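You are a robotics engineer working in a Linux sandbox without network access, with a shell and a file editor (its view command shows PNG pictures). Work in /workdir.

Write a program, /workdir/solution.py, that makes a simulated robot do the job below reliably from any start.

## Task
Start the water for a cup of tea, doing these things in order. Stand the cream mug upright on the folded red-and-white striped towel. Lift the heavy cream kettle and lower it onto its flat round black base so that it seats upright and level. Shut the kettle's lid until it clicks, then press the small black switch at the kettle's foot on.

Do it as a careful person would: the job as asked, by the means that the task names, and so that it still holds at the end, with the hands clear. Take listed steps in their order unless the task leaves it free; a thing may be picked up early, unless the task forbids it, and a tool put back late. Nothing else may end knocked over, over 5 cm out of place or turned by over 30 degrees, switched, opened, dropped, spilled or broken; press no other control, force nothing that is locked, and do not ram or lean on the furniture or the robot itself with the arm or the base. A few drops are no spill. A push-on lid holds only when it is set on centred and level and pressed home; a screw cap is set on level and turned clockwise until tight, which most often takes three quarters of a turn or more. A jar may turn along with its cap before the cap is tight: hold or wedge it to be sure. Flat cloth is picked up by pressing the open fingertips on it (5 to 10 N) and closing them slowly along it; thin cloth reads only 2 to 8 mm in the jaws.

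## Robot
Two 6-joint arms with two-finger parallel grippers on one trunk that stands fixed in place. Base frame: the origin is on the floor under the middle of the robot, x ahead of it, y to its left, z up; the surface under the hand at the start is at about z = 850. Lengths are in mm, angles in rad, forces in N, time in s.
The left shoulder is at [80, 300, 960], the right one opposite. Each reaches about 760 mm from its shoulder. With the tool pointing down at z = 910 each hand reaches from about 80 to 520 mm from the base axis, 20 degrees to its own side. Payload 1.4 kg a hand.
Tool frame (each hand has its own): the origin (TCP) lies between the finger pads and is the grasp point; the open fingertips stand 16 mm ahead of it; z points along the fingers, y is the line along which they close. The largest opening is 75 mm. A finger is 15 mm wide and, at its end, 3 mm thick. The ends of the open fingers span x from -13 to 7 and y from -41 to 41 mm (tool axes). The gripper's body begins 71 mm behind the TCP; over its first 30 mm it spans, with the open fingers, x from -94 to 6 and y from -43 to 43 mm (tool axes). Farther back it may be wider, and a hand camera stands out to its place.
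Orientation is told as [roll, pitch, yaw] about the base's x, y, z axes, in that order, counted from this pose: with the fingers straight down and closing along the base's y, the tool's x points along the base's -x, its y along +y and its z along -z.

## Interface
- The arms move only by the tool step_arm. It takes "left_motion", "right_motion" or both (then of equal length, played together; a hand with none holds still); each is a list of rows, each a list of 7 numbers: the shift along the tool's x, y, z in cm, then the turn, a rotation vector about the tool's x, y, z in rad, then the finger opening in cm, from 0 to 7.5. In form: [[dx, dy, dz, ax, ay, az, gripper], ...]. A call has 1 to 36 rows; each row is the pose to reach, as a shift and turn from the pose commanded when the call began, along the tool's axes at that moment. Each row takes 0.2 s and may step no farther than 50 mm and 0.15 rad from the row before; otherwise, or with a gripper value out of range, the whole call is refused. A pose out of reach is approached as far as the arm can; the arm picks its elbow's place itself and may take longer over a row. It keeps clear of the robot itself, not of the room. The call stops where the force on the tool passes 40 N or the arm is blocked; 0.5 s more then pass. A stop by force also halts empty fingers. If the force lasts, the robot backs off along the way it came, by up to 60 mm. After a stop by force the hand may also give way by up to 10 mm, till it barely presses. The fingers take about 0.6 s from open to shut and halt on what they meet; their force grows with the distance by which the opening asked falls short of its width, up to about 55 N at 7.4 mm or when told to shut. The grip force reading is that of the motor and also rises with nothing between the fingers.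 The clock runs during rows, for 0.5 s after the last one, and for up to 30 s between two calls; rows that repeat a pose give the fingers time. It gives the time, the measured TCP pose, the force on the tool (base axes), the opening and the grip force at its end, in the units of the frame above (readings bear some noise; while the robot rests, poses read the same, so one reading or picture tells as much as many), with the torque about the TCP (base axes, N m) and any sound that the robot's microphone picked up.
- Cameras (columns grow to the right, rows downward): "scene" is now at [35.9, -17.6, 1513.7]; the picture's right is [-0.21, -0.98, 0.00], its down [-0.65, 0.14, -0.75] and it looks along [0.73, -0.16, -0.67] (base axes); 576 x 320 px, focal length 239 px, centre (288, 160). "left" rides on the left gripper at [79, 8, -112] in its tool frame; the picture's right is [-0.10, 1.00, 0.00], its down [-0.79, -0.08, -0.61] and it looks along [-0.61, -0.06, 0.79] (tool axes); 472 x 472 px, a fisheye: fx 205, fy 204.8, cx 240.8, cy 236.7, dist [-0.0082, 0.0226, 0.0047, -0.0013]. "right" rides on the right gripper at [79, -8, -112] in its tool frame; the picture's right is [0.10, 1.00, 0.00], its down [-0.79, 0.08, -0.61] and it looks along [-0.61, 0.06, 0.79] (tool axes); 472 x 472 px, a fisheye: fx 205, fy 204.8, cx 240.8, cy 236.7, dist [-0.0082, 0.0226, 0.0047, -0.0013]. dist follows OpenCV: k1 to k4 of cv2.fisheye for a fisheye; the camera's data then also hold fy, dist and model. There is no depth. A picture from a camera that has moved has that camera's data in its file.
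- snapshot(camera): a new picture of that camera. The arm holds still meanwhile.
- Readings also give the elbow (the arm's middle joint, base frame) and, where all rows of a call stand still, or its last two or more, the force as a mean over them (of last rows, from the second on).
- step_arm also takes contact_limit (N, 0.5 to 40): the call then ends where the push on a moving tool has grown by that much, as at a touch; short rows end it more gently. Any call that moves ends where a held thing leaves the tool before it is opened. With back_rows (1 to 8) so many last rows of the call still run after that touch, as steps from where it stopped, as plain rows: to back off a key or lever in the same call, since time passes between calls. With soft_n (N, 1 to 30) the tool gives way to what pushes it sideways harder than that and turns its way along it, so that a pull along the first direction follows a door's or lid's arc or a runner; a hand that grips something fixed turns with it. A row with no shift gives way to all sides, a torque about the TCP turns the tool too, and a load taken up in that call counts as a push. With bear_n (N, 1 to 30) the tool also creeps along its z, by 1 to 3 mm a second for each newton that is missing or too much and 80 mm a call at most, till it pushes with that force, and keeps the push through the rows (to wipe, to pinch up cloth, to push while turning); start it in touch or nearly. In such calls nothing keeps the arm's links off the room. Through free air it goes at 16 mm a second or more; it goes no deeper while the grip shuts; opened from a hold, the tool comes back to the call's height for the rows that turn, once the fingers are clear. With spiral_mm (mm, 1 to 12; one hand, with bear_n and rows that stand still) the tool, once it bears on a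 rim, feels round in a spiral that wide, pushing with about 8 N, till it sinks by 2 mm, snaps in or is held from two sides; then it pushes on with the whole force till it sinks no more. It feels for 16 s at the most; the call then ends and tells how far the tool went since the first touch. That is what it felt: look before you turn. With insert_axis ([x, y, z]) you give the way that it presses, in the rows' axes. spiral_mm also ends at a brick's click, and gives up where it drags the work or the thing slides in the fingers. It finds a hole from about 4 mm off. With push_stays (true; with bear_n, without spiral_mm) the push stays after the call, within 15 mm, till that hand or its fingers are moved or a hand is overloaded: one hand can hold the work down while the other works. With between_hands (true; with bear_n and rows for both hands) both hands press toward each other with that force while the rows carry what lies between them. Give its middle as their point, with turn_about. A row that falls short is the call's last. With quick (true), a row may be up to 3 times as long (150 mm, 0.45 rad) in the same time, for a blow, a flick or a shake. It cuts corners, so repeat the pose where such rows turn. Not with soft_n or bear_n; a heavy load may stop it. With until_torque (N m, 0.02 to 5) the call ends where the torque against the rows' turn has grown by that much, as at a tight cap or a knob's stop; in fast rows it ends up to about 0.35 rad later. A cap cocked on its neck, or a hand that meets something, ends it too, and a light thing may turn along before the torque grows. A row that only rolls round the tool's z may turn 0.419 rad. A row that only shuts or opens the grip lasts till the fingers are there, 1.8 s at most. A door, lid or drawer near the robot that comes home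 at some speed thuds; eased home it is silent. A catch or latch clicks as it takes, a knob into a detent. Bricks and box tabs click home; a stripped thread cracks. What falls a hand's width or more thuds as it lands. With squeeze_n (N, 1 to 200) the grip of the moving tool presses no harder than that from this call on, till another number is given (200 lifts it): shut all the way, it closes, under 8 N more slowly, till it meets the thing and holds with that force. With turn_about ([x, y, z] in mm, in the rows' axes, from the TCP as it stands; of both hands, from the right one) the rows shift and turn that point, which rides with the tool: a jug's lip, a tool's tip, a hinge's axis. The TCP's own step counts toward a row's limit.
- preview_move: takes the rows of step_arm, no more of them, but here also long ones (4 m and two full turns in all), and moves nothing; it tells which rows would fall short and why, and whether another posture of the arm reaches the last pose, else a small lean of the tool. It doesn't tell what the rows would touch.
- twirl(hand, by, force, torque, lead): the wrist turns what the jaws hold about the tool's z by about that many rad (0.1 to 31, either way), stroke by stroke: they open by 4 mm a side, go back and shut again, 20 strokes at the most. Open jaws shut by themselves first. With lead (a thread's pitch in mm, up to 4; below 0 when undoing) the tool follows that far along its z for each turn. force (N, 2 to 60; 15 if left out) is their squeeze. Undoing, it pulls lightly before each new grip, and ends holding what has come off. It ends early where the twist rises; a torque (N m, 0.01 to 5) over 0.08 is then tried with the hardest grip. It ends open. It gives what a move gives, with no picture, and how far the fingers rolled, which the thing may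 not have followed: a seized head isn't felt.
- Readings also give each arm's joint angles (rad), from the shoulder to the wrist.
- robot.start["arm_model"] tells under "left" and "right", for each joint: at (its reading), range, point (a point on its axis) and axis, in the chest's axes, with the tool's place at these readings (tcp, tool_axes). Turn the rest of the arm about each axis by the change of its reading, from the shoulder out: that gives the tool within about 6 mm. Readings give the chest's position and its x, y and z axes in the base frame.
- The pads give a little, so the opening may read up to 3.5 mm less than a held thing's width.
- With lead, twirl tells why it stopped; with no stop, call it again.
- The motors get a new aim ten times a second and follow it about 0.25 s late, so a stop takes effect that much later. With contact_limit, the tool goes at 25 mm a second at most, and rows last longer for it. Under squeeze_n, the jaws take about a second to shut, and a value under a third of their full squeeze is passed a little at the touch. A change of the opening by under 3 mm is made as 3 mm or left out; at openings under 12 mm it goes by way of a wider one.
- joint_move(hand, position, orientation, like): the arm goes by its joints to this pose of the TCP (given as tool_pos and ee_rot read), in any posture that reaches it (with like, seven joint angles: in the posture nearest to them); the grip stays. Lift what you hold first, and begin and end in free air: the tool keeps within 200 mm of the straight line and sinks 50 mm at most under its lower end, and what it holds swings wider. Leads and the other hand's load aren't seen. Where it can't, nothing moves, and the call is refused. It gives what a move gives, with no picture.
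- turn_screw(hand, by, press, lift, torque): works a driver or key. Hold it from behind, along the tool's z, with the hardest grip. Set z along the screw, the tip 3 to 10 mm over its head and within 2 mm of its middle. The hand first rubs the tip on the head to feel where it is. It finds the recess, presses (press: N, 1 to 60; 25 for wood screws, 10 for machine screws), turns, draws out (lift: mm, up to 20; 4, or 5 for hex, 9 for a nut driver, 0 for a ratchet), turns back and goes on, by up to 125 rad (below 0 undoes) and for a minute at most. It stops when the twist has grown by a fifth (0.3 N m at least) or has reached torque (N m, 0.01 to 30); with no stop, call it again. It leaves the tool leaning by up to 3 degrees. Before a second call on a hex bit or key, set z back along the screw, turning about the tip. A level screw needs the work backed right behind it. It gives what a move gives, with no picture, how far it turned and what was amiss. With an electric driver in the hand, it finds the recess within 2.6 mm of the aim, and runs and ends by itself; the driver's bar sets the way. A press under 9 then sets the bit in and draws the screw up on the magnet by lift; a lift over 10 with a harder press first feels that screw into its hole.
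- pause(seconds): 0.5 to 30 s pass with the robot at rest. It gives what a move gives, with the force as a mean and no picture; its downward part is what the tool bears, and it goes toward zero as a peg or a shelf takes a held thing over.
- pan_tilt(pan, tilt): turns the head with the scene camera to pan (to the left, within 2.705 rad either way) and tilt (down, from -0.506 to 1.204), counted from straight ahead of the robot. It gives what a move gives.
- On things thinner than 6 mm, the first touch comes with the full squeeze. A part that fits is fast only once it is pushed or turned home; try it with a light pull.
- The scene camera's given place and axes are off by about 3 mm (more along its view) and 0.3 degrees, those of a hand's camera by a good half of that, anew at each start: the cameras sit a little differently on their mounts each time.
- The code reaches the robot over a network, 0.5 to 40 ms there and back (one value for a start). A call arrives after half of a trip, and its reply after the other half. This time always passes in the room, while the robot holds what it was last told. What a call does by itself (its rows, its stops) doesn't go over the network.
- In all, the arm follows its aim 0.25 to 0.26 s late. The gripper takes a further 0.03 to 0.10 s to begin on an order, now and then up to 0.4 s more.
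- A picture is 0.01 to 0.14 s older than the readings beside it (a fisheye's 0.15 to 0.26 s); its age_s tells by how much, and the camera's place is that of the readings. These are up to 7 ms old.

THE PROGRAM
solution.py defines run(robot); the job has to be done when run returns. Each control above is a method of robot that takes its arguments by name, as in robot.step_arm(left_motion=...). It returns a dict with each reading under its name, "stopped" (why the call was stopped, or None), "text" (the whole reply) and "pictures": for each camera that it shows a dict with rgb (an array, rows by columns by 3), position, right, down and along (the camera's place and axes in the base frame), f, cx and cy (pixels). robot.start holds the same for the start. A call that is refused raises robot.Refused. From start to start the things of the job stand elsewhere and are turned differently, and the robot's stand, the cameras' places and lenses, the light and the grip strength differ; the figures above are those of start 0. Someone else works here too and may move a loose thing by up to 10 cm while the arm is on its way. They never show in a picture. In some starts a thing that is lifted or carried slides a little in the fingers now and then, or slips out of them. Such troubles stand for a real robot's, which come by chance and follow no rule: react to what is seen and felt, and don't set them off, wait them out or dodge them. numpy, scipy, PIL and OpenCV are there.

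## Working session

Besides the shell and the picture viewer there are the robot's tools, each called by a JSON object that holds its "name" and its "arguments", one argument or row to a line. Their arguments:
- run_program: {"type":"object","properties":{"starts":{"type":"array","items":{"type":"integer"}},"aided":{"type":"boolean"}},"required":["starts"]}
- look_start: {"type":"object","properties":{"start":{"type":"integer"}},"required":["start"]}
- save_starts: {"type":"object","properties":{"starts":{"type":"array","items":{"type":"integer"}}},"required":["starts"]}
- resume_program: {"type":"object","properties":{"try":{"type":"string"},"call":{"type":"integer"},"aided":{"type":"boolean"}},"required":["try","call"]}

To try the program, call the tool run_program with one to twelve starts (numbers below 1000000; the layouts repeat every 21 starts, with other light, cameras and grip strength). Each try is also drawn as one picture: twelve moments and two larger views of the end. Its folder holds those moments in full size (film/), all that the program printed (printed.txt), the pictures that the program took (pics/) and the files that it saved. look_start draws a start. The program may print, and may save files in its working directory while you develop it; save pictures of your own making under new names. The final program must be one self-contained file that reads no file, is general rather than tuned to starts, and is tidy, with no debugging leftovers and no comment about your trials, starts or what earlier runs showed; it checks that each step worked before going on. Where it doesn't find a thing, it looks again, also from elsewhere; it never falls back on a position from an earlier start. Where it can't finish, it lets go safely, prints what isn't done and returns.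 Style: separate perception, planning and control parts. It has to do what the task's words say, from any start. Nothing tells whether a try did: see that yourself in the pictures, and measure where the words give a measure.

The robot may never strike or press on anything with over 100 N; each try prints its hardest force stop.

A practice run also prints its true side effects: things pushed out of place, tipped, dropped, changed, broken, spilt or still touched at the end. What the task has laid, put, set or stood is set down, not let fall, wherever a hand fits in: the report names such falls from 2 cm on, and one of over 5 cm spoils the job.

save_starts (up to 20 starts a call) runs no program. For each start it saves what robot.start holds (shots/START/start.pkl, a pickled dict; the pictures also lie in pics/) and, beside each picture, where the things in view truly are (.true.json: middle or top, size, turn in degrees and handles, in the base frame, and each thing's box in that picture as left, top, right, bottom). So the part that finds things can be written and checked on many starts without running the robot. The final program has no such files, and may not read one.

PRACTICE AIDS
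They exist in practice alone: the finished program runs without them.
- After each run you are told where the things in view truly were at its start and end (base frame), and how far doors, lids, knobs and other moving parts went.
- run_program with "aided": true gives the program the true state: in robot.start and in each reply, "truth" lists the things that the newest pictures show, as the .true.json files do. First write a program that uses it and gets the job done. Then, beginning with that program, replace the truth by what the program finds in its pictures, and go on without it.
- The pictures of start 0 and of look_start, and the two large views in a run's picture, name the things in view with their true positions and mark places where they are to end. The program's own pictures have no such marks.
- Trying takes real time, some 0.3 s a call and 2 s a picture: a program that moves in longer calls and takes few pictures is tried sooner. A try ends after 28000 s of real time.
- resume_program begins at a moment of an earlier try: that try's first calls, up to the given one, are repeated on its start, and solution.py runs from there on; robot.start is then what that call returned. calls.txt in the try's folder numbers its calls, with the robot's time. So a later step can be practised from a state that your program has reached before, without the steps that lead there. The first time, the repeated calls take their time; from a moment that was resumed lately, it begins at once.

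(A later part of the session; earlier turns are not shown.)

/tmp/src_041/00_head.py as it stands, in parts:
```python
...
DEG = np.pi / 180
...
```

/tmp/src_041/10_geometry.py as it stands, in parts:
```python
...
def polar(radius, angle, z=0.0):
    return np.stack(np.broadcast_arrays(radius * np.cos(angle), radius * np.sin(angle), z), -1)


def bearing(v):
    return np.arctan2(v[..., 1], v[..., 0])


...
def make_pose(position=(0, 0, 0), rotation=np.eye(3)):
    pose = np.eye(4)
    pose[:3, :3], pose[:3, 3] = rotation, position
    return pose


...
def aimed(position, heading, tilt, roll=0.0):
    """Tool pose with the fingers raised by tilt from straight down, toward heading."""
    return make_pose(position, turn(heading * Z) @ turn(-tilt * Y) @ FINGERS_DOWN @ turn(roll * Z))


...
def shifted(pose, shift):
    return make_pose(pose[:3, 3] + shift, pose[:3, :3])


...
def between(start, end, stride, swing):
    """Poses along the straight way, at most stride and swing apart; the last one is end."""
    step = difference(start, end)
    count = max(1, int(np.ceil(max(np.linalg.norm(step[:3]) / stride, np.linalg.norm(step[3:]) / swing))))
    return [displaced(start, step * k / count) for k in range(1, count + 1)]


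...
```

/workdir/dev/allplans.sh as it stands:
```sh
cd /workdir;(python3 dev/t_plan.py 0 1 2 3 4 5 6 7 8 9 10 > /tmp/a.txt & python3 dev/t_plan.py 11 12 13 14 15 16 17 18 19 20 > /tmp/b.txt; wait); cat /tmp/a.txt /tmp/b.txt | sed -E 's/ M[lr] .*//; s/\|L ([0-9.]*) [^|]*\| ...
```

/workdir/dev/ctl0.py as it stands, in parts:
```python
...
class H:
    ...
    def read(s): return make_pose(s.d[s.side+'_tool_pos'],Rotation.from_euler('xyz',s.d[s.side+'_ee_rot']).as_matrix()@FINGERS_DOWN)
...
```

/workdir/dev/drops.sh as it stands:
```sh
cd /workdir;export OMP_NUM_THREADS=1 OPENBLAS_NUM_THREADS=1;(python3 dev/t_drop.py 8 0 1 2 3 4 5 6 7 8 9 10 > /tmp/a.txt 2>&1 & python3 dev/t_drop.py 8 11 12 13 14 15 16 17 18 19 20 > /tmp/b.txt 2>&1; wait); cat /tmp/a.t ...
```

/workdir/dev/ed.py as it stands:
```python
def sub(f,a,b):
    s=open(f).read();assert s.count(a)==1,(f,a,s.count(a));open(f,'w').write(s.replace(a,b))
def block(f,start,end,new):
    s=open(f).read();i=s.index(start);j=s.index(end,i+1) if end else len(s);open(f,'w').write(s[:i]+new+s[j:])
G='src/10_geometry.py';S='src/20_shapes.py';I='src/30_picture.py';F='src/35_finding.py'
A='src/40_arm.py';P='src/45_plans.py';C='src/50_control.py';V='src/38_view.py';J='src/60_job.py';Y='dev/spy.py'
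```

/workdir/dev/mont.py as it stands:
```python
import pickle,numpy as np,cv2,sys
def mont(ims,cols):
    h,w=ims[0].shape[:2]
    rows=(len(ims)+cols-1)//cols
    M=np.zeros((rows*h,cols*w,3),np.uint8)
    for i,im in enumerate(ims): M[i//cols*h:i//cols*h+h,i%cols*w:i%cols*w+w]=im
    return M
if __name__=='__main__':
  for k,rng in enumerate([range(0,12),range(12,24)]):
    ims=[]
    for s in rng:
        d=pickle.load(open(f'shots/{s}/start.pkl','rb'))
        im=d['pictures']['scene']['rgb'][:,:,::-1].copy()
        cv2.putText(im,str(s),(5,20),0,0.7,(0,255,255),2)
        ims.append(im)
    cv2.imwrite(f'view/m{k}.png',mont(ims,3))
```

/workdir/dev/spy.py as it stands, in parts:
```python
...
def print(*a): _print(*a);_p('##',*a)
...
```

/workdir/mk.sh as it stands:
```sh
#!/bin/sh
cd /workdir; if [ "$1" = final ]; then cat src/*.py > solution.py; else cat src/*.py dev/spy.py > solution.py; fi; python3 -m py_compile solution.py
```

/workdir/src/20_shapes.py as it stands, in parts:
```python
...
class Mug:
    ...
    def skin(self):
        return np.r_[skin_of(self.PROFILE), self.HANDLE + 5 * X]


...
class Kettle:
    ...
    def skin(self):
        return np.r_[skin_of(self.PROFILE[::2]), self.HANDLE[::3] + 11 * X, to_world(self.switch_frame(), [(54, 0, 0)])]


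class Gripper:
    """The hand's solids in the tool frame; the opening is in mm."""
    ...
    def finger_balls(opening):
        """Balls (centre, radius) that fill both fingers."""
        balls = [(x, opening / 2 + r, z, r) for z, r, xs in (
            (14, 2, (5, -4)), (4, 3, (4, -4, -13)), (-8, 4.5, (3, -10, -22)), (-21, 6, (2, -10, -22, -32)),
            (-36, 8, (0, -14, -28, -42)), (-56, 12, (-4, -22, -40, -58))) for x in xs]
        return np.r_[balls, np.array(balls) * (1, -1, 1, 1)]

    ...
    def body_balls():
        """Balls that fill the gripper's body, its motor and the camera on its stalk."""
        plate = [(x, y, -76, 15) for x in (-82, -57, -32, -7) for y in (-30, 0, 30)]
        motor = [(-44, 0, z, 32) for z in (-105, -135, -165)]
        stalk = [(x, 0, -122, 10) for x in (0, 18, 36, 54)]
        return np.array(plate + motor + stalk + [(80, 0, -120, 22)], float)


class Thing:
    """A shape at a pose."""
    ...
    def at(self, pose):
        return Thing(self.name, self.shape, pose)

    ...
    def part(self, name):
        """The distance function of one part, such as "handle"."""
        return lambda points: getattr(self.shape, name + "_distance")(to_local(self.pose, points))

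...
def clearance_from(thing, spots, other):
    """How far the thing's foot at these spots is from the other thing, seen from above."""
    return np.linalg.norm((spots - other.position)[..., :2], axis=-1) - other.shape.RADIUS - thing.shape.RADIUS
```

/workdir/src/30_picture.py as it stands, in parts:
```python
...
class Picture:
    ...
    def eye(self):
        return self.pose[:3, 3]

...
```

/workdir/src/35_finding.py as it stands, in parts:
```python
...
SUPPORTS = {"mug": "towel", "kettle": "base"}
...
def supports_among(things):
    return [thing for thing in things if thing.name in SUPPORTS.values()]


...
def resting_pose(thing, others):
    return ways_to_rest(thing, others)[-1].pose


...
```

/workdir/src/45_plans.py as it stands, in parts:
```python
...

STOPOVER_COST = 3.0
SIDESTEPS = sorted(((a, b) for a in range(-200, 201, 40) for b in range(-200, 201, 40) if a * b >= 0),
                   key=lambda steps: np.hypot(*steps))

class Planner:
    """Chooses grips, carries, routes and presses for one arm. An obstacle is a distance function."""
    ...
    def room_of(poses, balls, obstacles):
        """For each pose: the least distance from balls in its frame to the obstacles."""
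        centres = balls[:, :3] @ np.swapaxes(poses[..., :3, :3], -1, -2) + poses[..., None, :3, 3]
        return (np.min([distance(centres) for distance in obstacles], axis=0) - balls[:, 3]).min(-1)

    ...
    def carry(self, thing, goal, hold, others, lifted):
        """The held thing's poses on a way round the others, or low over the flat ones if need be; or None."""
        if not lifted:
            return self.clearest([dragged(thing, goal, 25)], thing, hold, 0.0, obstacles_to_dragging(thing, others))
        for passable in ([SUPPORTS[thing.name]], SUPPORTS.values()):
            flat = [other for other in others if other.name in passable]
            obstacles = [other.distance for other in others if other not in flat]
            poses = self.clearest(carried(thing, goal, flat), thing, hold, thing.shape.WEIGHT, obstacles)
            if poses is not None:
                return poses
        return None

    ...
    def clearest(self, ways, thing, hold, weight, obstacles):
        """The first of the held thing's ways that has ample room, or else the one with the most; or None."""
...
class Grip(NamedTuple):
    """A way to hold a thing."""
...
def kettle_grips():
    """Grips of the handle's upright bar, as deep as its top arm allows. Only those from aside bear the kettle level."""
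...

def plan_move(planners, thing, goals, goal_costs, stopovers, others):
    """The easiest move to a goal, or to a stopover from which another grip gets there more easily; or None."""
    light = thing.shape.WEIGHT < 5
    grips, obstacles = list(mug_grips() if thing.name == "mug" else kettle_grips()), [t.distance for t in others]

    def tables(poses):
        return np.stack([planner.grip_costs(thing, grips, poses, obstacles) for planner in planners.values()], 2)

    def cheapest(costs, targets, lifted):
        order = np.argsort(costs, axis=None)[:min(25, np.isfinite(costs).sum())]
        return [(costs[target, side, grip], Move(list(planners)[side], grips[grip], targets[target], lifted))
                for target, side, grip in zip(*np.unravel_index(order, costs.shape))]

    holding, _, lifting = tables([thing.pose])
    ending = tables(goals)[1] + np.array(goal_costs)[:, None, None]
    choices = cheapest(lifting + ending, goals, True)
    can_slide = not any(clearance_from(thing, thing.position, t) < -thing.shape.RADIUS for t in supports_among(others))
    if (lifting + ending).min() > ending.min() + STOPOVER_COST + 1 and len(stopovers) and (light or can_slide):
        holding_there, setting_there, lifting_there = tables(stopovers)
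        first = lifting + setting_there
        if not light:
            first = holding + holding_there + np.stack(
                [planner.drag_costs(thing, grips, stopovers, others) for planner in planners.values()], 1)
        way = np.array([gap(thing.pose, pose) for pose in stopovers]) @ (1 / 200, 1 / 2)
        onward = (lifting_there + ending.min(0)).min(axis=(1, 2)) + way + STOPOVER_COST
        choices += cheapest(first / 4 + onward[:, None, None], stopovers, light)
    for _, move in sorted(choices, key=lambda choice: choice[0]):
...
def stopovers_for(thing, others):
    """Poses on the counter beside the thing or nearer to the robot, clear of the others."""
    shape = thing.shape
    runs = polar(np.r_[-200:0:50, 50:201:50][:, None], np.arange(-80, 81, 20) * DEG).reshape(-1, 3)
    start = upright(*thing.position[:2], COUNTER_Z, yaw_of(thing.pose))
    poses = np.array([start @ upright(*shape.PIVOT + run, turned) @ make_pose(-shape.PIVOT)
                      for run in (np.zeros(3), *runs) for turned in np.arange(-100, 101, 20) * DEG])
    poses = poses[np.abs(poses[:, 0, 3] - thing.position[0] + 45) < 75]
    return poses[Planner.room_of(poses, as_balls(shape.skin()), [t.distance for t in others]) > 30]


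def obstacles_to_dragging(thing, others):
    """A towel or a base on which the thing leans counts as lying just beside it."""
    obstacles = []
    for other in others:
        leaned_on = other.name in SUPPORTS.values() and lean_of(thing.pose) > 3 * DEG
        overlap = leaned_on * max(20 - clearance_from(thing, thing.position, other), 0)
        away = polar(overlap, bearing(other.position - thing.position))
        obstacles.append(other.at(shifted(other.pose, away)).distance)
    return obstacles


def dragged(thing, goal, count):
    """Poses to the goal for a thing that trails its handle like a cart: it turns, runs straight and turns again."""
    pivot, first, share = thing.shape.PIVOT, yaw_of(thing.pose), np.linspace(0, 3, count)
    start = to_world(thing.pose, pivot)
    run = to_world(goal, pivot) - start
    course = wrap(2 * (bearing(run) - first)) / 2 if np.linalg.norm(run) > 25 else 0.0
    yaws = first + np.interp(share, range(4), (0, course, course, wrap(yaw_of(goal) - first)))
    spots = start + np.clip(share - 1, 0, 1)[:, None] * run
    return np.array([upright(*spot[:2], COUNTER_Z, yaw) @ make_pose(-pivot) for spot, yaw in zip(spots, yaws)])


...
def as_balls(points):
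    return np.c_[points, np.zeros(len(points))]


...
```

```bash
cd /workdir && cp -r src /tmp/src_before_drag && sh dev/allplans.sh > /tmp/plans_before.txt; cat /tmp/plans_before.txt; sh dev/drops.sh | cut -c1-260
```

```text
0 Kr lift phi-88 y-85 h7 t70 el88 wy1 e0.70 b0.891 > y-105 h-13 t70 el73 wy7 e0.68 b0.945 L2.8 S0.9
1 Kl slide [-95. -75.] via-163 phi-78 y-163 h-61 t70 el101 wy-52 > y-83 h19 t70 el60 wy53  | Kr lift phi-70 y-83 h27 t70 el86 wy-2 e0.78 b0.922 > y-90 h20 t70 el64 wy11 e0.73 b0.995 L2.9 S0.8
2 Kr slide [-69. -72.] via-134 phi-70 y-94 h16 t70 el61 wy3 > y-94 h16 t70 el94 wy10  | Kr lift phi-78 y-94 h8 t70 el96 wy0 e0.73 b0.860 > y-105 h-3 t70 el104 wy17 e0.56 b0.773 L2.0 S0.8
3 Kr slide [-104. -181.] via-136 phi-30 y-176 h-26 t70 el53 wy-60 > y-96 h54 t70 el88 wy59  | Kr lift phi-88 y-96 h-4 t70 el116 wy-6 e0.73 b0.732 > y-105 h-13 t70 el89 wy4 e0.67 b0.873 L2.3 S0.8
4 Kl slide [-105.  -86.] via-143 phi-100 y-83 h-3 t70 el83 wy20 > y-63 h17 t70 el72 wy52  | Kr lift phi-88 y-63 h29 t70 el90 wy-1 e0.72 b0.887 > y-75 h17 t70 el78 wy10 e0.65 b0.921 L2.4 S0.9
5 Kr slide [ -75. -185.] via-112 phi-78 y-72 h30 t70 el50 wy-1 > y-72 h30 t70 el108 wy14  | Kr lift phi-88 y-72 h20 t70 el111 wy2 e0.67 b0.752 > y-90 h2 t70 el80 wy-3 e0.74 b0.930 L2.4 S0.7
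6 Kr lift phi-78 y-89 h13 t70 el99 wy3 e0.70 b0.837 > y-120 h-18 t70 el105 wy6 e0.66 b0.784 L1.8 S0.7
7 Kr slide [-62. -63.] via-141 phi-70 y-101 h9 t70 el78 wy-0 > y-81 h29 t70 el82 wy29  | Kr lift phi-88 y-81 h11 t70 el91 wy9 e0.63 b0.862 > y-105 h-13 t70 el90 wy12 e0.61 b0.855 L1.9 S1.0
8 Kr slide [-71. -71.] via-135 phi-88 y-75 h17 t70 el60 wy1 > y-75 h17 t70 el95 wy7  | Kr lift phi-88 y-75 h17 t70 el95 wy7 e0.64 b0.845 > y-105 h-13 t70 el112 wy-1 e0.69 b0.741 L1.9 S0.8
9 Kl slide [-74. -42.] via-154 phi-100 y-94 h-14 t70 el76 wy16 > y-74 h6 t70 el62 wy43  | Kr lift phi-78 y-74 h28 t70 el90 wy4 e0.70 b0.885 > y-90 h12 t70 el86 wy9 e0.67 b0.891 L2.2 S0.7
10 Kr slide [-108.  -78.] via-161 phi-15 y-161 h4 t70 el67 wy-28 > y-101 h64 t70 el79 wy54  | Kr slide [-23. -32.] via-141 phi-60 y-101 h19 t70 el101 wy4 > y-81 h39 t70 el91 wy32  | Kr lift phi-78 y-81 h21 t76 el102 wy11 e0.64 b0.820 > y-105 h-3 t76 el57 wy-6 e0.84 b1.048 L5.8 S1.0
11 Kl slide [-112.  -76.] via-148 phi-100 y-88 h-8 t70 el73 wy19 > y-68 h12 t70 el63 wy50  | Kr lift phi-88 y-68 h24 t70 el96 wy-3 e0.72 b0.855 > y-90 h2 t70 el81 wy-2 e0.73 b0.926 L2.4 S0.7
12 Kr slide [-43. -83.] via-126 phi-70 y-106 h4 t70 el92 wy-6 > y-86 h24 t70 el90 wy27  | Kr lift phi-88 y-86 h6 t70 el98 wy6 e0.64 b0.828 > y-105 h-13 t70 el89 wy14 e0.60 b0.858 L2.0 S1.0
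13 Kr slide [-105. -122.] via-152 phi-0 y168 h-12 t70 el69 wy-59 > y-112 h68 t70 el123 wy59  | Kr slide [15. 46.] via-72 phi-78 y-112 h-10 t70 el137 wy-36 > y-72 h30 t70 el115 wy13  | Kr lift phi-88 y-72 h20 t70 el118 wy1 e0.67 b0.710 > y-90 h2 t70 el82 wy3 e0.69 b0.912 L2.5 S0.8
14 Kr slide [-53. -81.] via-157 phi-15 y-177 h-12 t70 el82 wy-49 > y-97 h68 t70 el72 wy61  | Kr lift phi-78 y-97 h5 t70 el106 wy-7 e0.77 b0.807 > y-105 h-3 t70 el80 wy5 e0.71 b0.925 L2.6 S0.7
15 Kr lift phi-78 y-93 h9 t70 el96 wy7 e0.66 b0.849 > y-120 h-18 t70 el91 wy6 e0.67 b0.868 L2.0 S0.7
16 Kr lift phi-78 y-93 h9 t70 el94 wy-9 e0.80 b0.878 > y-105 h-3 t70 el100 wy3 e0.69 b0.822 L1.8 S0.7
17 Kr slide [-90. -78.] via-153 phi-45 y-133 h2 t70 el75 wy-33 > y-73 h62 t70 el72 wy46  | Kr lift phi-88 y-73 h19 t70 el93 wy-2 e0.72 b0.867 > y-90 h2 t70 el74 wy5 e0.70 b0.948 L2.7 S0.8
18 Kl slide [-103.  -93.] via-142 phi-100 y-102 h-22 t70 el73 wy8 > y-82 h-2 t70 el52 wy41  | Kr lift phi-78 y-82 h20 t70 el106 wy1 e0.71 b0.796 > y-105 h-3 t70 el119 wy4 e0.67 b0.693 L1.8 S0.8
19 Kr slide [-75. -66.] via-139 phi-78 y-79 h23 t70 el65 wy13 > y-79 h23 t70 el97 wy20  | Kr lift phi-88 y-79 h13 t70 el101 wy8 e0.62 b0.807 > y-105 h-13 t70 el84 wy-1 e0.72 b0.905 L2.4 S0.8
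20 Kr slide [-84. -54.] via-147 phi-88 y-87 h5 t70 el54 wy7 > y-87 h5 t70 el89 wy13  | Kr lift phi-88 y-87 h5 t70 el89 wy13 e0.61 b0.866 > y-120 h-28 t70 el99 wy4 e0.66 b0.815 L2.1 S0.8
#0 R: R rR R!(729,-372 y-77 t4 d24) X(723,-296 y-62 t15 d93) X(717,-291 y-55 t14 d98) X(727,-263 y-47 t11 d127) X(689,-97 y-28 t0 d292) X(697,-108 y-20 t0 d281)
#1 lR: lL rL lR rrR rR X(618,112 y-35 t0 d189) X(623,147 y-26 t0 d219) X(602,120 y-19 t0 d205)
#2 rR: R rR R X(682,-94 y-60 t0 d254) R X(679,-162 y-47 t0 d187) X(676,-191 y-41 t9 d158) X(683,-154 y-33 t0 d196)
#3 rR: R R R R rR R X(640,-177 y-39 t0 d179) X(707,-316 y-39 t4 d44)
#4 lR: rL R rR X(580,138 y-29 t0 d237) X(699,-67 y-32 t4 d39) X(673,-57 y-24 t4 d28) X(600,82 y-9 t0 d177) X(653,-39 y-8 t4 d45)
#5 rR: R R R R R X(688,-101 y-37 t4 d24) X(694,-102 y-29 t4 d22) X(591,-23 y-8 t10 d146)
#6 R: R R R rR rR rR X(663,-209 y-45 t0 d205) X(644,-178 y-34 t0 d234)
#7 rR: R R X(677,-235 y-63 t0 d183) R X(689,-230 y-47 t0 d189) X(663,-242 y-40 t0 d175) X(670,-335 y-41 t4 d82) X(679,-157 y-16 t0 d260)
#8 rR: R X(624,-84 y-61 t0 d210) X(657,-89 y-56 t0 d208) X(647,-94 y-48 t0 d202) R R X(632,-141 y-29 t9 d154) X(643,-52 y-10 t0 d243)
#9 lR: R R R R!(697,-81 y-53 t4 d56) X(615,67 y-34 t0 d207) X(686,-83 y-39 t4 d51) X(618,52 y-22 t0 d192) X(666,-45 y-20 t4 d87)
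#10 rrR: R!(743,-123 y-86 t4 d53) R!(784,-137 y-83 t4 d18) rR X(757,-128 y-64 t4 d39) X(768,-130 y-59 t4 d30) X(763,-120 y-49 t4 d41) X(692,-76 y-32 t12 d122) X(753,-133 y-34 t4 d39)
#11 lR: rR R rR rR X(694,-66 y-43 t4 d66) X(576,101 y-19 t0 d262) X(581,88 y-11 t0 d248) X(569,90 y-3 t0 d255)
#12 rR: R rR R X(678,-182 y-52 t0 d253) X(692,-201 y-48 t0 d237) X(674,-226 y-41 t0 d209) X(671,-315 y-39 t12 d121) X(672,-397 y-37 t4 d43)
#13 rrR: R R R R rR X(690,-132 y-35 t4 d53) X(604,-22 y-19 t0 d186) X(629,-78 y-13 t11 d126)
#14 rR: R R R R R!(722,-210 y-61 t4 d48) rR X(660,-83 y-41 t0 d184) X(730,-215 y-38 t4 d45)
#15 R: R R R rR R rR X(673,-168 y-37 t0 d263) X(707,-363 y-49 t4 d75)
#16 R: R R rR R X(676,-28 y-53 t0 d210) rR X(671,-50 y-38 t0 d188) X(669,-42 y-30 t0 d196)
#17 rR: R R rR X(702,-117 y-49 t4 d80) X(647,-4 y-36 t0 d203) X(627,43 y-24 t0 d254) X(642,-24 y-20 t0 d187) X(670,-80 y-15 t11 d124)
#18 lR: R X(624,-25 y-69 t0 d213) R R R R R R
#19 rR: R R rR rR X(725,-286 y-58 t4 d32) X(701,-227 y-45 t4 d86) X(703,-247 y-38 t4 d65) X(642,-120 y-14 t0 d202)
#20 rR: R X(697,-268 y-72 t0 d242) R R X(688,-234 y-46 t0 d272) X(692,-243 y-38 t0 d265) X(680,-263 y-33 t0 d243) X(649,-379 y-37 t12 d122)
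X 77 heavy 5
```

```bash
cd /workdir && cat dev/x_miss2.py; echo ------; cat dev/x_miss.py; echo -----; cat dev/spy.py; cat dev/res.py
```

```text
# experiment: deliberate small mis-seating
_OFF=[9,11,13,15];_sd=Job.set_down
_R=None;_MORE=[True]
def _set_down(self,goal):
    global _R
    h=self.held
    if _R is None:_R=np.random.default_rng(int(abs(self.view['base'].position[1])*10));_R.shuffle(_OFF)
    if h.thing.name=='kettle' and abs(goal[2,3]-867)<.01 and goal is not h.home:
        _MORE[0]=bool(_OFF)
        if _OFF:
            d=_OFF.pop();a=_R.uniform(0,2*np.pi)
            _p('  ## offset',polar(d,a)[:2])
            goal=shifted(goal,polar(d,a));self.bring(shifted(goal,16*Z),2.0)
    _sd(self,goal)
Job.set_down=_set_down
_cs=Job.check_seat
def _check(self,h):
    _cs(self,h)
    if _MORE[0]:self.seated=False
Job.check_seat=_check
------

# experiment: deliberate mis-seating
_OFF=[12,25,45,70,100,135];_sd=Job.set_down
_R=None
def _set_down(self,goal):
    global _R
    h=self.held
    if _R is None:_R=np.random.default_rng(int(abs(self.view['base'].position[1])*10));_R.shuffle(_OFF);del _OFF[3:]
    if h.thing.name=='kettle' and goal[2,3]>860 and _OFF:
        d=_OFF.pop()
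        for _ in range(50):
            a=_R.uniform(0,2*np.pi)
            if d*np.cos(a)<25 and d*np.cos(a)>-60 and np.linalg.norm(goal[:3,3]+polar(d,a)-self.view['mug'].position)>230:break
        _p('  ## offset',d,round(a/DEG))
        goal=shifted(goal,polar(d,a,5))
        h.hand.follow([shifted(goal,14*Z)@inverse(h.in_hand)],6.0);self.bring(shifted(goal,14*Z),4.0)
    _sd(self,goal)
Job.set_down=_set_down
-----


# ---------------- development logging
import sys,time,traceback
np.set_printoptions(suppress=True,precision=1,linewidth=200)
_LOG=open('trace.txt','w');_T={};_SEEN=set();_N=[0]
def _f(step): return f"{step[:3].round(1)}{np.degrees(step[3:]).round(1)}"
def _p(*a): _LOG.write(' '.join(map(str,a))+'\n');_LOG.flush()
_print=print
def print(*a): _print(*a);_p('##',*a)
def _who():
    return '>'.join([f.name for f in traceback.extract_stack()[:-2] if f.name[0] not in '_<' and f.name not in('run','call','send','snapshot','main')][-4:])
def _tr():
    o=[]
    for n in('mug','kettle'):
        t=_T.get(n)
        if t: c=np.array(t['centre'])-polar(19. if n=='mug' else 31.5,t['yaw']*DEG);o.append(f"{n[0]}({c[0]:.0f},{c[1]:.0f},{t['foot_top_z'][0]:.0f} y{t['yaw']:.0f} t{t['tilt']})")
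    for n in('kettle base','folded tea towel'):
        if n in _T:o.append(f"{n.split()[-1][0]}({_T[n]['centre'][0]:.0f},{_T[n]['centre'][1]:.0f})")
    for n in('kettle lid','kettle switch'):
        if n in _T:o.append(f"{_T[n]['now']:.0f}")
    return ' '.join(o)
_call=Link.call;LAG=False
def _spy(self,name,**a):
    r=_call(self,name,**a);_N[0]+=1
    for t in r.get('truth',[]):
        if 'centre' in t:_T[t['name']]=t
    if name=='step_arm':
        side=list(a)[0].split('_')[0];h=_J.hands[side]
        odd=[l for l in r['text'].split('\n') if not l.startswith(('left_','right_','chest','head pan','time_s','left joints','right joints','truth')) and 'stops so far' not in l]
        odd=[l[:60] for l in odd]
        _p(f"{_N[0]} {r['time_s']:.0f}s {side[0]}{len(a[side+'_motion'])} {_who()} p={h.pose[:3,3].round()} off={_f(difference(h.aim,h.pose))} F={h.force[2]:.1f} w={h.width}"+(f" g={r[side+'_gripper_force']}" if _J.held and r[side+'_gripper_force']<30 else ''),*odd,_tr())
        if LAG or r['stopped']:
            row=a[side+'_motion'][-1];c=h.command@make_pose(np.array(row[:3])*10,turn(np.array(row[3:6])))
            _p('      lag',np.round(gap(c,h.read_pose)[0]),round(gap(c,h.read_pose)[1]/DEG),np.degrees(h.arm.joints(c)-h.arm.joints(h.read_pose)),'q',np.degrees(h.arm.joints(h.read_pose)).round(),'F',r[side+'_contact_force'],r[side+'_ft_torque'])
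    return r
Link.call=_spy
def _pose(t): return f"{t.name}({t.position[0]:.0f},{t.position[1]:.0f},{t.position[2]:.0f} y{yaw_of(t.pose)/DEG:.0f} t{lean_of(t.pose)/DEG:.1f})"
def _wrap(cls,name,after):
    old=getattr(cls,name)
    def _w(self,*a,**k):
        r=old(self,*a,**k);after(self,r,*a,**k);return r
    setattr(cls,name,_w)
_PICS=[];_pi=Picture.__init__
def _pinit(self,*a,**k): _pi(self,*a,**k);_PICS.append(self);self.n=_N[0];del _PICS[:-3]
Picture.__init__=_pinit
def _sup(p,T): return ' '.join(f"{t.name[0]}{c.support()*len(c):.0f}/{len(c)}" for t,c in zip(T,contours_of(p,T)) if len(c))
def _draw(pic,things):
    im=(255*(pic.rgb[:,:,::-1]/255)**.7);im[pic.clear==0]*=(1,.75,.75);im=np.ascontiguousarray(im.astype(np.uint8))
    for c in contours_of(pic,things):
        if len(c):
            o,f=c.find_edges(2.5)
            for q,k in zip(c.pixels,f&(abs(o)<=1.3)):
                x,y=np.rint(q).astype(int);im[max(y,0):y+2,max(x,0):x+2]=(0,255,0) if k else (255,0,255)
    cv2.imwrite(f'fit{pic.n:03d}.jpg',im)
    return _sup(pic,things)
_wrap(View,'search',lambda v,r,p:_p(_N[0],'  survey',*map(_pose,v.things.values()),_draw(p,v.outlined()),'|',_tr()))
_wrap(View,'align',lambda v,r,h,*a,**k:_p(_N[0],'  align',h.side,bool(r),'err',_f(h.error),_pose(v[a[0]]) if a else '',_draw(_PICS[-1],v.outlined()),'|',_tr()))
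_wrap(View,'find_in_hand',lambda v,r,h,t:_p(_N[0],'  inhand',_pose(t),'slid',_f(difference(inverse(_J.held.first_hold),inverse(t.pose)@h.pose)),_draw(_PICS[-1],[t]),'|',_tr()))
_tk=View.track_kettle
def _track(v,w):
    try:return _tk(v,w)
    finally:_p(_N[0],'  track',_pose(v['kettle']),_pose(v['base']),_draw(_PICS[-2],v.outlined()),';',_draw(_PICS[-1],v.outlined()),'|',_tr())
View.track_kettle=_track
def _seat(v,r,*a):
    k,b=v['kettle'],v['base'];o=(k.position-b.position)*(1,1,0);t=_T.get('kettle');tt=''
    if t:tt=f"true {(np.array(t['centre'])-polar(31.5,t['yaw']*DEG)-_T['kettle base']['centre'])[:2]} t{t['tilt']} z{t['centre'][2]}"
    _p(_N[0],'  seat',o[:2],f"d={np.linalg.norm(o):.1f} dz={k.position[2]-867:.1f} leanrise={-78*unit(o)@k.pose[:3,2]:.1f} t{lean_of(k.pose)/DEG:.1f}",_draw(_PICS[-1],v.outlined()),tt)
_wrap(View,'inspect_seat',_seat)
_wrap(Job,'plan',lambda j,r,n,*a:_p('  plan',n,r.side,'lift' if r.lifted else 'slide','tilt',round(np.degrees(np.arccos(-r[1].stations[2][2,2]))),'phi',round(bearing(-r[1].stations[2][:3,2])/DEG),'goal',r[2][:3,3].round(),round(yaw_of(r[2])/DEG),'burden',j.planners[r.side].burden(np.array([j.view[n].pose,r.goal])@r.grip.stations[2],j.view[n].shape.WEIGHT*Z,to_local(r.grip.stations[2],j.view[n].shape.MASS_CENTRE)).round(2).tolist()))
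def run(robot):
    global _J
    _J=Job(robot);t=time.process_time()
    try:_J.run()
    finally:_print(f'cpu {time.process_time()-t:.0f}s')
import sys,glob,re
# res.py RUN: one line per start
for d in sorted(glob.glob(f'runs/{sys.argv[1]}_*'),key=lambda d:int(d.split('start')[1])):
    try:L=open(d+'/trace.txt').read().split('\n')
    except: continue
    print(d[5:],' '.join(re.sub(r'  plan (.)\w* (.)\w* (\w+).*',r'\1\2-\3',l) for l in L if l.startswith('  plan')))
    for i,l in enumerate(L):
        if l.startswith('##'):print('    ',[x.split()[0] for x in L[:i] if x[:1].isdigit()][-1],l[3:].replace('Trouble before ','')[:170] if 'Done:' not in l else 'Done')
```

```bash
cd /workdir && head -c 1500 dev/lib.py; cat > /tmp/t_room.py <<'E'
import sys;sys.path.insert(0,'dev')
from lib import *
k=Thing('kettle',Kettle(),np.eye(4))
def room(st,op):
    way=np.array(between(st[1],st[2],4,.1))
    parts=[k.part(n) for n in('body','lid','switch')]
    return [round(float(x),1) for x in (Planner.room_of(way,Gripper.body_balls(),[k.distance]).min(),Planner.room_of(way,Gripper.finger_balls(op),parts).min(),Planner.room_of(way,Gripper.finger_balls(op),[k.part('handle')]).min(),Planner.room_of(way[-1:],Gripper.finger_balls(23),[k.part('handle')]).min())]
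def stations(pose,heading): return [shifted(pose, up * Z - polar(back, heading)) for up, back in ((50, 170), (14, 80), (0, 0))]
for askew in(0,30,60,70,78,88,100,-78,-88,-100):
    heading=np.pi+askew*DEG;o=[]
    for tilt,height in((62,99),(70,107),(82,120)):
        spot = (124.6, 0, height) - polar(0.75 * max(abs(askew) - 74, 0), heading)
        o.append(room(stations(aimed(spot, heading, tilt * DEG) @ make_pose((16, 0, 26)),heading),48))
    print('deep',askew,*o)
for askew in(-60,-75,-90,-102,-114,-124):
    heading=np.pi+askew*DEG
    for op in(40,48):
        print('tip',askew,op,*[room(stations(aimed((123.5,0,132), heading, tilt * DEG) @ make_pose((0, 0, -2)),heading),op) for tilt in(55,66,78)])
E
python3 /tmp/t_room.py
```

```text
import glob,json,pickle,time,sys,os,re
sys.path.insert(0,'/workdir/dev')
from mont import mont
exec(compile(''.join(open(f).read() for f in sorted(glob.glob('/workdir/src/*.py'))),'all','exec'))
def load(f):
    d=json.load(open(f[:-4]+'.json'));d['rgb']=cv2.imread(f)[:,:,::-1].copy()
    for k in('position','right','down','along','dist'):
        if k in d:d[k]=np.array(d[k])
    return d
def truth_things(tr):
    T={}
    for t in tr:
        n=t['name']
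        if 'centre' not in t: continue
        c=np.array(t['centre']);y=t.get('yaw',0)*DEG
        if n=='mug':T['mug']=Thing('mug',Mug(),upright(*(c-polar(19.,y))[:2],t['foot_top_z'][0],y))
        if n=='kettle':T['kettle']=Thing('kettle',Kettle(),upright(*(c-polar(31.5,y))[:2],t['foot_top_z'][0],y))
        if n=='kettle base':T['base']=Thing('base',Base(),upright(c[0],c[1],850.,0))
    return T
def start_truth(s):
    tr=[]
    for c in('scene','left','right'):tr+=json.load(open(f'/workdir/shots/{s%21}/pics/000_{c}.true.json'))['things']
    T=truth_things(tr);tw=[t for t in tr if 'towel' in t['name']][0]
    return T,np.array(tw['centre']),tw['yaw']*DEG,tr
def draw(pic,things,sc=1.5,hiders=()):
    im=(255*(pic.rgb[:,:,::-1]/255)**.7);im[pic.clear==0]*=(1,.75,.75);im=cv2.resize(im.astype(np.uint8),None,fx=sc,fy=sc,interpolation=cv2.INTER_CUBIC)
    for c in contours_of(pic,things,hiders):
        if not len(c):continue
        o,f=c.find_edges(2.5)
        for q,k in zip(c.pixels,f&(abs(o)<=1.3)):
            x,y=np.rdeep 0 [-0.4, 23.6, 13.0, 0.6] [11.8, 21.2, 13.0, 0.5] [23.2, 19.1, 13.0, 0.7]
deep 30 [-1.1, 11.4, 11.0, 0.1] [11.2, 9.3, 12.3, -0.2] [23.0, 7.5, 12.2, 0.6]
deep 60 [-3.0, 13.3, 9.1, -0.9] [8.9, 13.3, 11.6, -0.8] [21.8, 13.5, 11.4, -0.0]
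deep 70 [-3.9, 17.0, 9.2, -1.5] [7.8, 17.5, 9.3, -1.0] [21.0, 18.4, 10.9, -0.4]
deep 78 [-3.8, 16.7, 8.9, -0.7] [8.1, 19.3, 9.0, -0.7] [23.1, 20.1, 11.4, -0.6]
deep 88 [-1.2, 14.8, 8.1, -0.6] [10.7, 17.5, 10.4, -0.6] [27.6, 19.3, 11.6, -0.8]
deep 100 [1.1, 9.7, 7.5, -1.0] [12.9, 10.8, 10.9, -0.7] [22.0, 11.2, 12.0, -0.5]
deep -78 [-3.8, 16.7, 8.9, -0.7] [8.1, 19.3, 9.0, -0.7] [23.1, 20.1, 11.4, -0.6]
deep -88 [-1.2, 14.8, 8.1, -0.6] [10.7, 17.5, 10.4, -0.6] [27.6, 19.3, 11.6, -0.8]
deep -100 [1.1, 9.7, 7.5, -1.0] [12.9, 10.8, 10.9, -0.7] [21.0, 11.2, 12.0, -0.5]
tip -60 40 [29.7, 29.5, -2.9, -7.8] [28.4, 29.8, 3.2, -3.1] [28.7, 30.1, 6.4, -1.1]
tip -60 48 [29.7, 26.1, -0.5, -7.8] [28.4, 26.4, 5.5, -3.1] [28.7, 26.7, 10.1, -1.1]
tip -75 40 [23.0, 22.9, -7.9, -11.7] [29.7, 27.4, -1.6, -4.6] [29.1, 30.6, 5.4, -2.0]
tip -75 48 [23.0, 19.0, -6.2, -11.7] [29.7, 23.8, 0.1, -4.6] [29.1, 26.7, 7.6, -2.0]
tip -90 40 [16.5, 18.1, -10.9, -14.8] [19.3, 18.0, -6.5, -8.5] [21.4, 22.7, 1.2, -2.7]
tip -90 48 [16.5, 14.2, -10.0, -14.8] [19.3, 14.0, -5.8, -8.5] [21.4, 19.2, 1.9, -2.7]
tip -102 40 [8.3, 9.4, -11.2, -13.3] [8.6, 10.1, -9.3, -11.6] [8.3, 12.7, -2.6, -3.5]
tip -102 48 [8.3, 5.4, -11.1, -13.3] [8.6, 6.1, -9.1, -11.6] [8.3, 9.1, -3.2, -3.5]
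tip -114 40 [-5.7, -3.5, -16.1, -13.1] [-6.1, -1.6, -10.1, -13.3] [-5.7, 3.1, -6.0, -6.6]
tip -114 48 [-5.7, -7.4, -17.4, -13.1] [-6.1, -5.4, -10.7, -13.3] [-5.7, -0.1, -6.6, -6.6]
tip -124 40 [-15.8, -12.6, -18.2, -17.2] [-15.4, -11.5, -12.8, -12.3] [-15.5, -5.9, -10.5, -8.5]
tip -124 48 [-15.8, -12.2, -18.1, -17.2] [-15.4, -12.7, -13.9, -12.3] [-15.5, -9.9, -12.5, -8.5]
```

```bash
cd /workdir && cat > /tmp/t_room.py <<'E'
import sys;sys.path.insert(0,'dev')
from lib import *
k=Thing('kettle',Kettle(),np.eye(4))
def room(st,op):
    way=np.array(between(st[1],st[2],4,.1))
    parts=[k.part(n) for n in('body','lid','switch')]
    return '/'.join(str(round(float(x))) for x in (Planner.room_of(way,Gripper.body_balls(),[k.distance]).min(),Planner.room_of(way,Gripper.finger_balls(op),parts).min(),Planner.room_of(way,Gripper.finger_balls(op),[k.part('handle')]).min()))
def stations(pose,heading): return [shifted(pose, up * Z - polar(back, heading)) for up, back in ((50, 170), (14, 80), (0, 0))]
for askew in(0,-30,-45,-60,-70,-78,-88,-100,-108):
    heading=np.pi+askew*DEG
    print('tip',askew,*[room(stations(aimed((124.6,0,h), heading, tilt * DEG) @ make_pose((2, 0, -2)),heading),48) for tilt,h in((50,92),(60,100),(70,110),(80,122),(88,132))])
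for askew in(0,-30,-45,-60,-70,-78,-88,-100):
    heading=np.pi+askew*DEG;o=[]
    for tilt,height,d in((62,99,16),(62,92,20),(62,88,26),(64,94,26)):
        spot = (124.6, 0, height) - polar(0.75 * max(abs(askew) - 74, 0), heading)
        o.append(room(stations(aimed(spot, heading, tilt * DEG) @ make_pose((16, 0, d)),heading),48))
    print('deep',askew,*o)
E
python3 /tmp/t_room.py
```

```text
tip 0 11/44/13 27/44/13 40/45/13 45/46/13 46/47/13
tip -30 10/31/12 26/31/13 33/32/13 44/33/12 45/34/12
tip -45 9/26/8 25/27/12 31/27/12 35/29/12 42/29/12
tip -60 8/24/3 23/24/12 28/25/12 29/27/12 28/27/11
tip -70 5/22/-2 22/24/10 30/25/12 30/26/12 30/27/11
tip -78 3/19/-6 19/25/6 28/26/12 28/27/12 29/28/10
tip -88 0/16/-12 15/20/0 22/24/10 28/25/11 28/26/10
tip -100 -6/10/-17 9/12/-7 12/14/5 14/16/7 19/16/6
tip -108 -11/4/-18 4/5/-13 4/6/0 5/6/3 9/7/2
deep 0 10/33/13 3/28/13 -4/22/13 0/22/13
deep -30 9/20/12 2/16/8 -5/10/2 -1/10/8
deep -45 8/17/12 1/14/5 -6/9/-1 -1/9/6
deep -60 7/17/12 0/15/4 -7/12/-1 -3/13/5
deep -70 5/19/11 -1/18/4 -8/16/-1 -4/16/6
deep -78 6/21/11 0/18/4 -6/16/-1 -2/17/5
deep -88 8/18/11 4/16/3 0/14/-2 2/15/5
deep -100 10/12/11 6/10/3 2/9/-3 4/9/4
```

```bash
cd /workdir && cat > /tmp/e.py <<'E'
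exec(open('dev/ed.py').read())
block(P,'def kettle_grips','def plan_move','''def kettle_grips():
    """Grips of the handle's upright bar. Only deep ones from aside bear the kettle level; fingertips reach farther."""
    for askew in (0, 15, -15, 30, -30, 45, -45, 60, -60, 70, -70, 78, -78, 88, -88, 100, -100):
        heading = np.pi + askew * DEG
        ways_in = [up * Z - polar(back, heading) for up, back in ((50, 170), (14, 80), (0, 0))]
        lift_cost = ((abs(askew) - 88) / 14) ** 2 if abs(askew) >= 70 else np.inf
        for tilt, height, depth, cost in ((62, 99, 17, 4.0), (70, 107, 26, 0.25), (76, 113, 26, 0.0), (82, 120, 26, 0.25)):
            spot = (124.6, 0, height) - polar(0.75 * max(abs(askew) - 74, 0), heading)
            pose = aimed(spot, heading, tilt * DEG) @ make_pose((16, 0, depth))
            yield Grip(np.array([shifted(pose, way) for way in ways_in]), 48.0, (14, 28), 20.0, cost, lift_cost)
        for tilt, height in ((68, 108), (78, 120), (88, 132)):
            pose = aimed((124.6, 0, height), heading, tilt * DEG) @ make_pose((2, 0, -2))
            yield Grip(np.array([shifted(pose, way) for way in ways_in]), 48.0, (14, 28), 20.0, 8.0, np.inf)


''')
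E
python3 /tmp/e.py; time sh dev/drops.sh | cut -c1-260
```

```text
#0 R: R rR R!(729,-372 y-77 t4 d24) rR X(717,-291 y-55 t14 d98) X(727,-263 y-47 t11 d127) X(689,-97 y-28 t0 d292) X(697,-108 y-20 t0 d281)
#1 lR: lL rL lR rrR rR rR X(623,147 y-26 t0 d219) X(602,120 y-19 t0 d205)
#2 rR: R rR R rR R X(679,-162 y-47 t0 d187) X(676,-191 y-41 t9 d158) X(683,-154 y-33 t0 d196)
#3 rR: R R R R rR R rR X(707,-316 y-39 t4 d44)
#4 lR: rL R rR rR X(699,-67 y-32 t4 d39) X(673,-57 y-24 t4 d28) X(600,82 y-9 t0 d177) X(653,-39 y-8 t4 d45)
#5 rR: R R R R R X(688,-101 y-37 t4 d24) X(694,-102 y-29 t4 d22) X(591,-23 y-8 t10 d146)
#6 R: R R R rR rR rR rR rR
#7 rR: R R rR R rR X(663,-242 y-40 t0 d175) X(670,-335 y-41 t4 d82) X(679,-157 y-16 t0 d260)
#8 rR: R rR rR rR R R X(632,-141 y-29 t9 d154) X(643,-52 y-10 t0 d243)
#9 lR: R R rR R!(697,-81 y-53 t4 d56) rR X(686,-83 y-39 t4 d51) X(618,52 y-22 t0 d192) X(666,-45 y-20 t4 d87)
#10 rrR: R!(743,-123 y-86 t4 d53) R!(784,-137 y-83 t4 d18) rR X(757,-128 y-64 t4 d39) X(768,-130 y-59 t4 d30) X(763,-120 y-49 t4 d41) X(692,-76 y-32 t12 d122) X(753,-133 y-34 t4 d39)
#11 lR: rR R rR rR X(694,-66 y-43 t4 d66) rR X(581,88 y-11 t0 d248) X(569,90 y-3 t0 d255)
#12 rR: R rR R rR rR rR X(671,-315 y-39 t12 d121) X(672,-397 y-37 t4 d43)
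#13 rrR: R R R R rR X(690,-132 y-35 t4 d53) rR X(629,-78 y-13 t11 d126)
#14 rR: R R R R R!(722,-210 y-61 t4 d48) rR rR X(730,-215 y-38 t4 d45)
#15 R: R R R rR R rR rR X(707,-363 y-49 t4 d75)
#16 R: R R rR R rR rR rR X(669,-42 y-30 t0 d196)
#17 rR: R R rR X(702,-117 y-49 t4 d80) rR X(627,43 y-24 t0 d254) X(642,-24 y-20 t0 d187) X(670,-80 y-15 t11 d124)
#18 lR: R rR R R R R R R
#19 rR: R R rR rR X(725,-286 y-58 t4 d32) X(701,-227 y-45 t4 d86) X(703,-247 y-38 t4 d65) X(642,-120 y-14 t0 d202)
#20 rR: R rR R R rR X(692,-243 y-38 t0 d265) X(680,-263 y-33 t0 d243) X(649,-379 y-37 t12 d122)
X 51 heavy 5
real	1m45.730s
user	3m7.115s
sys	0m11.502s
```

```bash
cd /workdir && cat > /tmp/e.py <<'E'
exec(open('dev/ed.py').read())
sub(P,'''    can_slide = not any(clearance_from(thing, thing.position, t) < -thing.shape.RADIUS for t in supports_among(others))
    if (lifting + ending).min() > ending.min() + STOPOVER_COST + 1 and len(stopovers) and (light or can_slide):
''','''    if (lifting + ending).min() > ending.min() + STOPOVER_COST + 1 and len(stopovers):
        stopovers = [resting_pose(thing.at(pose), others) for pose in stopovers]
''')
sub(P,'''    return poses[Planner.room_of(poses, as_balls(shape.skin()), [t.distance for t in others]) > 30]
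''','''    obstacles = [other.distance for other in others] if is_light(thing) else obstacles_to_dragging(thing, others)
    return poses[Planner.room_of(poses, as_balls(shape.skin()), obstacles) > 30]
''')
sub(P,'''    light = thing.shape.WEIGHT < 5
''','''    light = is_light(thing)
''')
sub(P,'''def plan_move(''','''def is_light(thing):
    """A light thing is lifted to a stopover; a heavy one is dragged there."""
    return thing.shape.WEIGHT < 5


def plan_move(''')
block(P,'def obstacles_to_dragging','def dragged','''def obstacles_to_dragging(thing, others):
    """A towel or a base under the thing is none, and one that is close by counts as lying just clear of it."""
    obstacles = []
    for other in others:
        clearance = clearance_from(thing, thing.position, other) if other.name in SUPPORTS.values() else np.inf
        if clearance > -thing.shape.RADIUS:
            away = polar(max(CLEAR - clearance, 0), bearing(other.position - thing.position))
            obstacles.append(other.at(shifted(other.pose, away)).distance)
    return obstacles


''')
sub(P,'''            return self.clearest([dragged(thing, goal, 25)], thing, hold, 0.0, obstacles_to_dragging(thing, others))
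''','''            way = np.array([resting_pose(thing.at(pose), others) for pose in dragged(thing, goal, 25)])
            return self.clearest([way], thing, hold, 0.0, obstacles_to_dragging(thing, others))
''')
sub(P,'STOPOVER_COST = 3.0\n','STOPOVER_COST = 3.0\nCLEAR = 35\n')
E
python3 /tmp/e.py; time sh dev/drops.sh | cut -c1-260
```

```text
#0 R: rR rR rR rR X(717,-291 y-55 t14 d98) X(727,-263 y-47 t11 d127) X(689,-97 y-28 t0 d292) X(697,-108 y-20 t0 d281)
#1 lR: lR lR lR rrR rR rR X(623,147 y-26 t0 d219) X(602,120 y-19 t0 d205)
#2 rR: R rR R rR rR rR X(676,-191 y-41 t9 d158) X(683,-154 y-33 t0 d196)
#3 rR: R R R R rR rR rR X(707,-316 y-39 t4 d44)
#4 lR: rR rR rR rR X(699,-67 y-32 t4 d39) X(673,-57 y-24 t4 d28) X(600,82 y-9 t0 d177) X(653,-39 y-8 t4 d45)
#5 rR: R rR R R R X(688,-101 y-37 t4 d24) X(694,-102 y-29 t4 d22) X(591,-23 y-8 t10 d146)
#6 R: R R R rR rR rR rR rR
#7 rR: R R rR rR rR rR X(670,-335 y-41 t4 d82) X(679,-157 y-16 t0 d260)
#8 rR: R rR rR rR rR rR rR X(643,-52 y-10 t0 d243)
#9 lR: R rR rR rR rR rR X(618,52 y-22 t0 d192) X(666,-45 y-20 t4 d87)
#10 rrR: rR rR rR X(757,-128 y-64 t4 d39) X(768,-130 y-59 t4 d30) X(763,-120 y-49 t4 d41) X(692,-76 y-32 t12 d122) X(753,-133 y-34 t4 d39)
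#11 lR: rR R rR rR rR rR X(581,88 y-11 t0 d248) X(569,90 y-3 t0 d255)
#12 rR: R rR R rR rR rR X(671,-315 y-39 t12 d121) X(672,-397 y-37 t4 d43)
#13 rrR: R rR rR R rR X(690,-132 y-35 t4 d53) rR X(629,-78 y-13 t11 d126)
#14 rR: R rR R rR rR rR rR X(730,-215 y-38 t4 d45)
#15 R: R R R rR rR rR rR X(707,-363 y-49 t4 d75)
#16 R: R rR rR rR rR rR rR X(669,-42 y-30 t0 d196)
#17 rR: rR rR rR rR rR X(627,43 y-24 t0 d254) X(642,-24 y-20 t0 d187) X(670,-80 y-15 t11 d124)
#18 lR: R rR R R R rR rR rR
#19 rR: R R rR rR rR X(701,-227 y-45 t4 d86) X(703,-247 y-38 t4 d65) X(642,-120 y-14 t0 d202)
#20 rR: R rR R rR rR X(692,-243 y-38 t0 d265) X(680,-263 y-33 t0 d243) X(649,-379 y-37 t12 d122)
X 44 heavy 0
real	3m16.471s
user	5m27.133s
sys	0m24.143s
```

```bash
cd /workdir && sh dev/allplans.sh > /tmp/plans_after.txt; diff /tmp/plans_before.txt /tmp/plans_after.txt; cat dev/t_plan.py
```

```text
from lib import *
def desc(A,P,W=0,G=None):
    q=A.joints(P);e='' if not W else f" e{A.effort(q,A.deflection(q,W*Z,to_local(G,Kettle.MASS_CENTRE))):.2f} b{A.burden(q,A.deflection(q,W*Z,to_local(G,Kettle.MASS_CENTRE))):.3f}";q=np.degrees(q)
    return f"h{bearing(P[:3,2])/DEG:.0f} t{np.degrees(np.arccos(-P[2,2])):.0f} el{q[2]:.0f} wy{q[4]:.0f}{e}"
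for s in map(int,sys.argv[1:]):
    st=pickle.load(open(f'shots/{s}/start.pkl','rb'));T,tw,ty,_=start_truth(s);t0=time.time();out=f"#{s} "
    P={k:Planner(ArmModel(st,k)) for k in('left','right')};m,k,b=T['mug'],T['kettle'],T['base'];towel=Thing('towel',Towel(),upright(*tw[:2],850,ty))
    x0=m.position[0]-65;stop=lambda t,o:(lambda S:S[S[:,0,3]-t.shape.RADIUS-20>x0])(stopovers_for(t,o))
    yaws=np.arange(-90,91,15)*DEG
    for i in range(3):
        r=plan_move(P,m,[upright(*tw[:2],867,yaw_of(m.pose)+y) for y in yaws],(yaws/1.5)**2,stop(m,[k,b,towel]),[k,b,towel])
        if not r: out+='M NONE';break
        out+=f"M{r[0][0]} {desc(P[r[0]].arm,m.pose@r[1].stations[-1])} ";m=m.at(r[2])
        if m.position[2]>860:break
        out+=f"{m.position[:2].round()} "
    m=m.at(upright(*tw[:2],867));R=P['right'];yaws=np.arange(-240,-29,15)*DEG;goals=[upright(*b.position[:2],867,y) for y in yaws];ex=[]
    for g in goals:
        ex.append(sum(min((f(p,k.at(g),[b.distance]) or [np.inf])[0] for p in P.values()) for f in(Planner.lid_push,Planner.switch_press))/2)
    for i in range(4):
        r=plan_move(P,k,goals,ex,stop(k,[m,b,towel]),[m,b,towel])
        if not r: out+='K NONE';break
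        G=r[1].stations[-1];A=P[r[0]].arm;W=14*r.lifted
        out+=f"\n    K{r[0][0]} {'lift' if W else 'slide '+str((r[2][:2,3]-k.position[:2]).round())+' via%.0f'%(yaw_of(dragged(k,r[2],4)[1])/DEG)} phi{bearing(-G[:3,2])/DEG:.0f} y{yaw_of(k.pose)/DEG:.0f} {desc(A,k.pose@G,W,G)} > y{yaw_of(r[2])/DEG:.0f} {desc(A,r[2]@G,W,G)} ";k=k.at(r[2])
        if k.position[2]>860:
            a=R.lid_push(k,[]);w=R.switch_press(k,[b.distance]);out+=f"|L {a[0]:.1f} {desc(R.arm,a[1][-2])}|S "+(f"{w[0]:.1f} {desc(R.arm,w[1][-1])}" if w else 'left');break
    print(out,f'{time.time()-t0:.0f}s',flush=True)
```

```bash
cd /workdir && cat > /tmp/e.py <<'E'
exec(open('dev/ed.py').read())
sub(P,'CLEAR = 35\n','')
sub(P,'max(CLEAR - clearance, 0)','max(35 - clearance, 0)')
block(P,'def kettle_grips','def is_light','''def kettle_grips():
    """Grips of the handle's upright bar. Only deep ones from aside bear the kettle level; fingertips reach farther."""
    def grip(pose, cost, lift_cost):
        ways_in = [up * Z - polar(back, heading) for up, back in ((50, 170), (14, 80), (0, 0))]
        return Grip(np.array([shifted(pose, way) for way in ways_in]), 48.0, (14, 28), 20.0, cost, lift_cost)

    for askew in (0, 15, -15, 30, -30, 45, -45, 60, -60, 70, -70, 78, -78, 88, -88, 100, -100):
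        heading = np.pi + askew * DEG
        unbalance = ((abs(askew) - 88) / 14) ** 2 if abs(askew) >= 70 else np.inf
        for tilt, height, depth in ((62, 99, 17), (70, 107, 26), (76, 113, 26), (82, 120, 26)):
            spot = (124.6, 0, height) - polar(0.75 * max(abs(askew) - 74, 0), heading)
            yield grip(aimed(spot, heading, tilt * DEG) @ make_pose((16, 0, depth)),
                       ((tilt - 76) / 12) ** 2 + (26 - depth) / 3, unbalance)
        for tilt, height in ((68, 108), (78, 120), (88, 132)):
            yield grip(aimed((124.6, 0, height), heading, tilt * DEG) @ make_pose((2, 0, -2)), 8.0, np.inf)


''')
E
python3 /tmp/e.py
cat > dev/x_tip.py <<'E'

# experiment: prefer the fallback grips
_kg=kettle_grips
def kettle_grips():
    for g in _kg():
        yield g._replace(cost=g.cost+(0 if g.cost>3 else 30))._replace(**({'cost':0.} if g.cost==8 else {}))
E
./mk.sh && cat dev/x_tip.py >> solution.py
```

```text
(no output)
```

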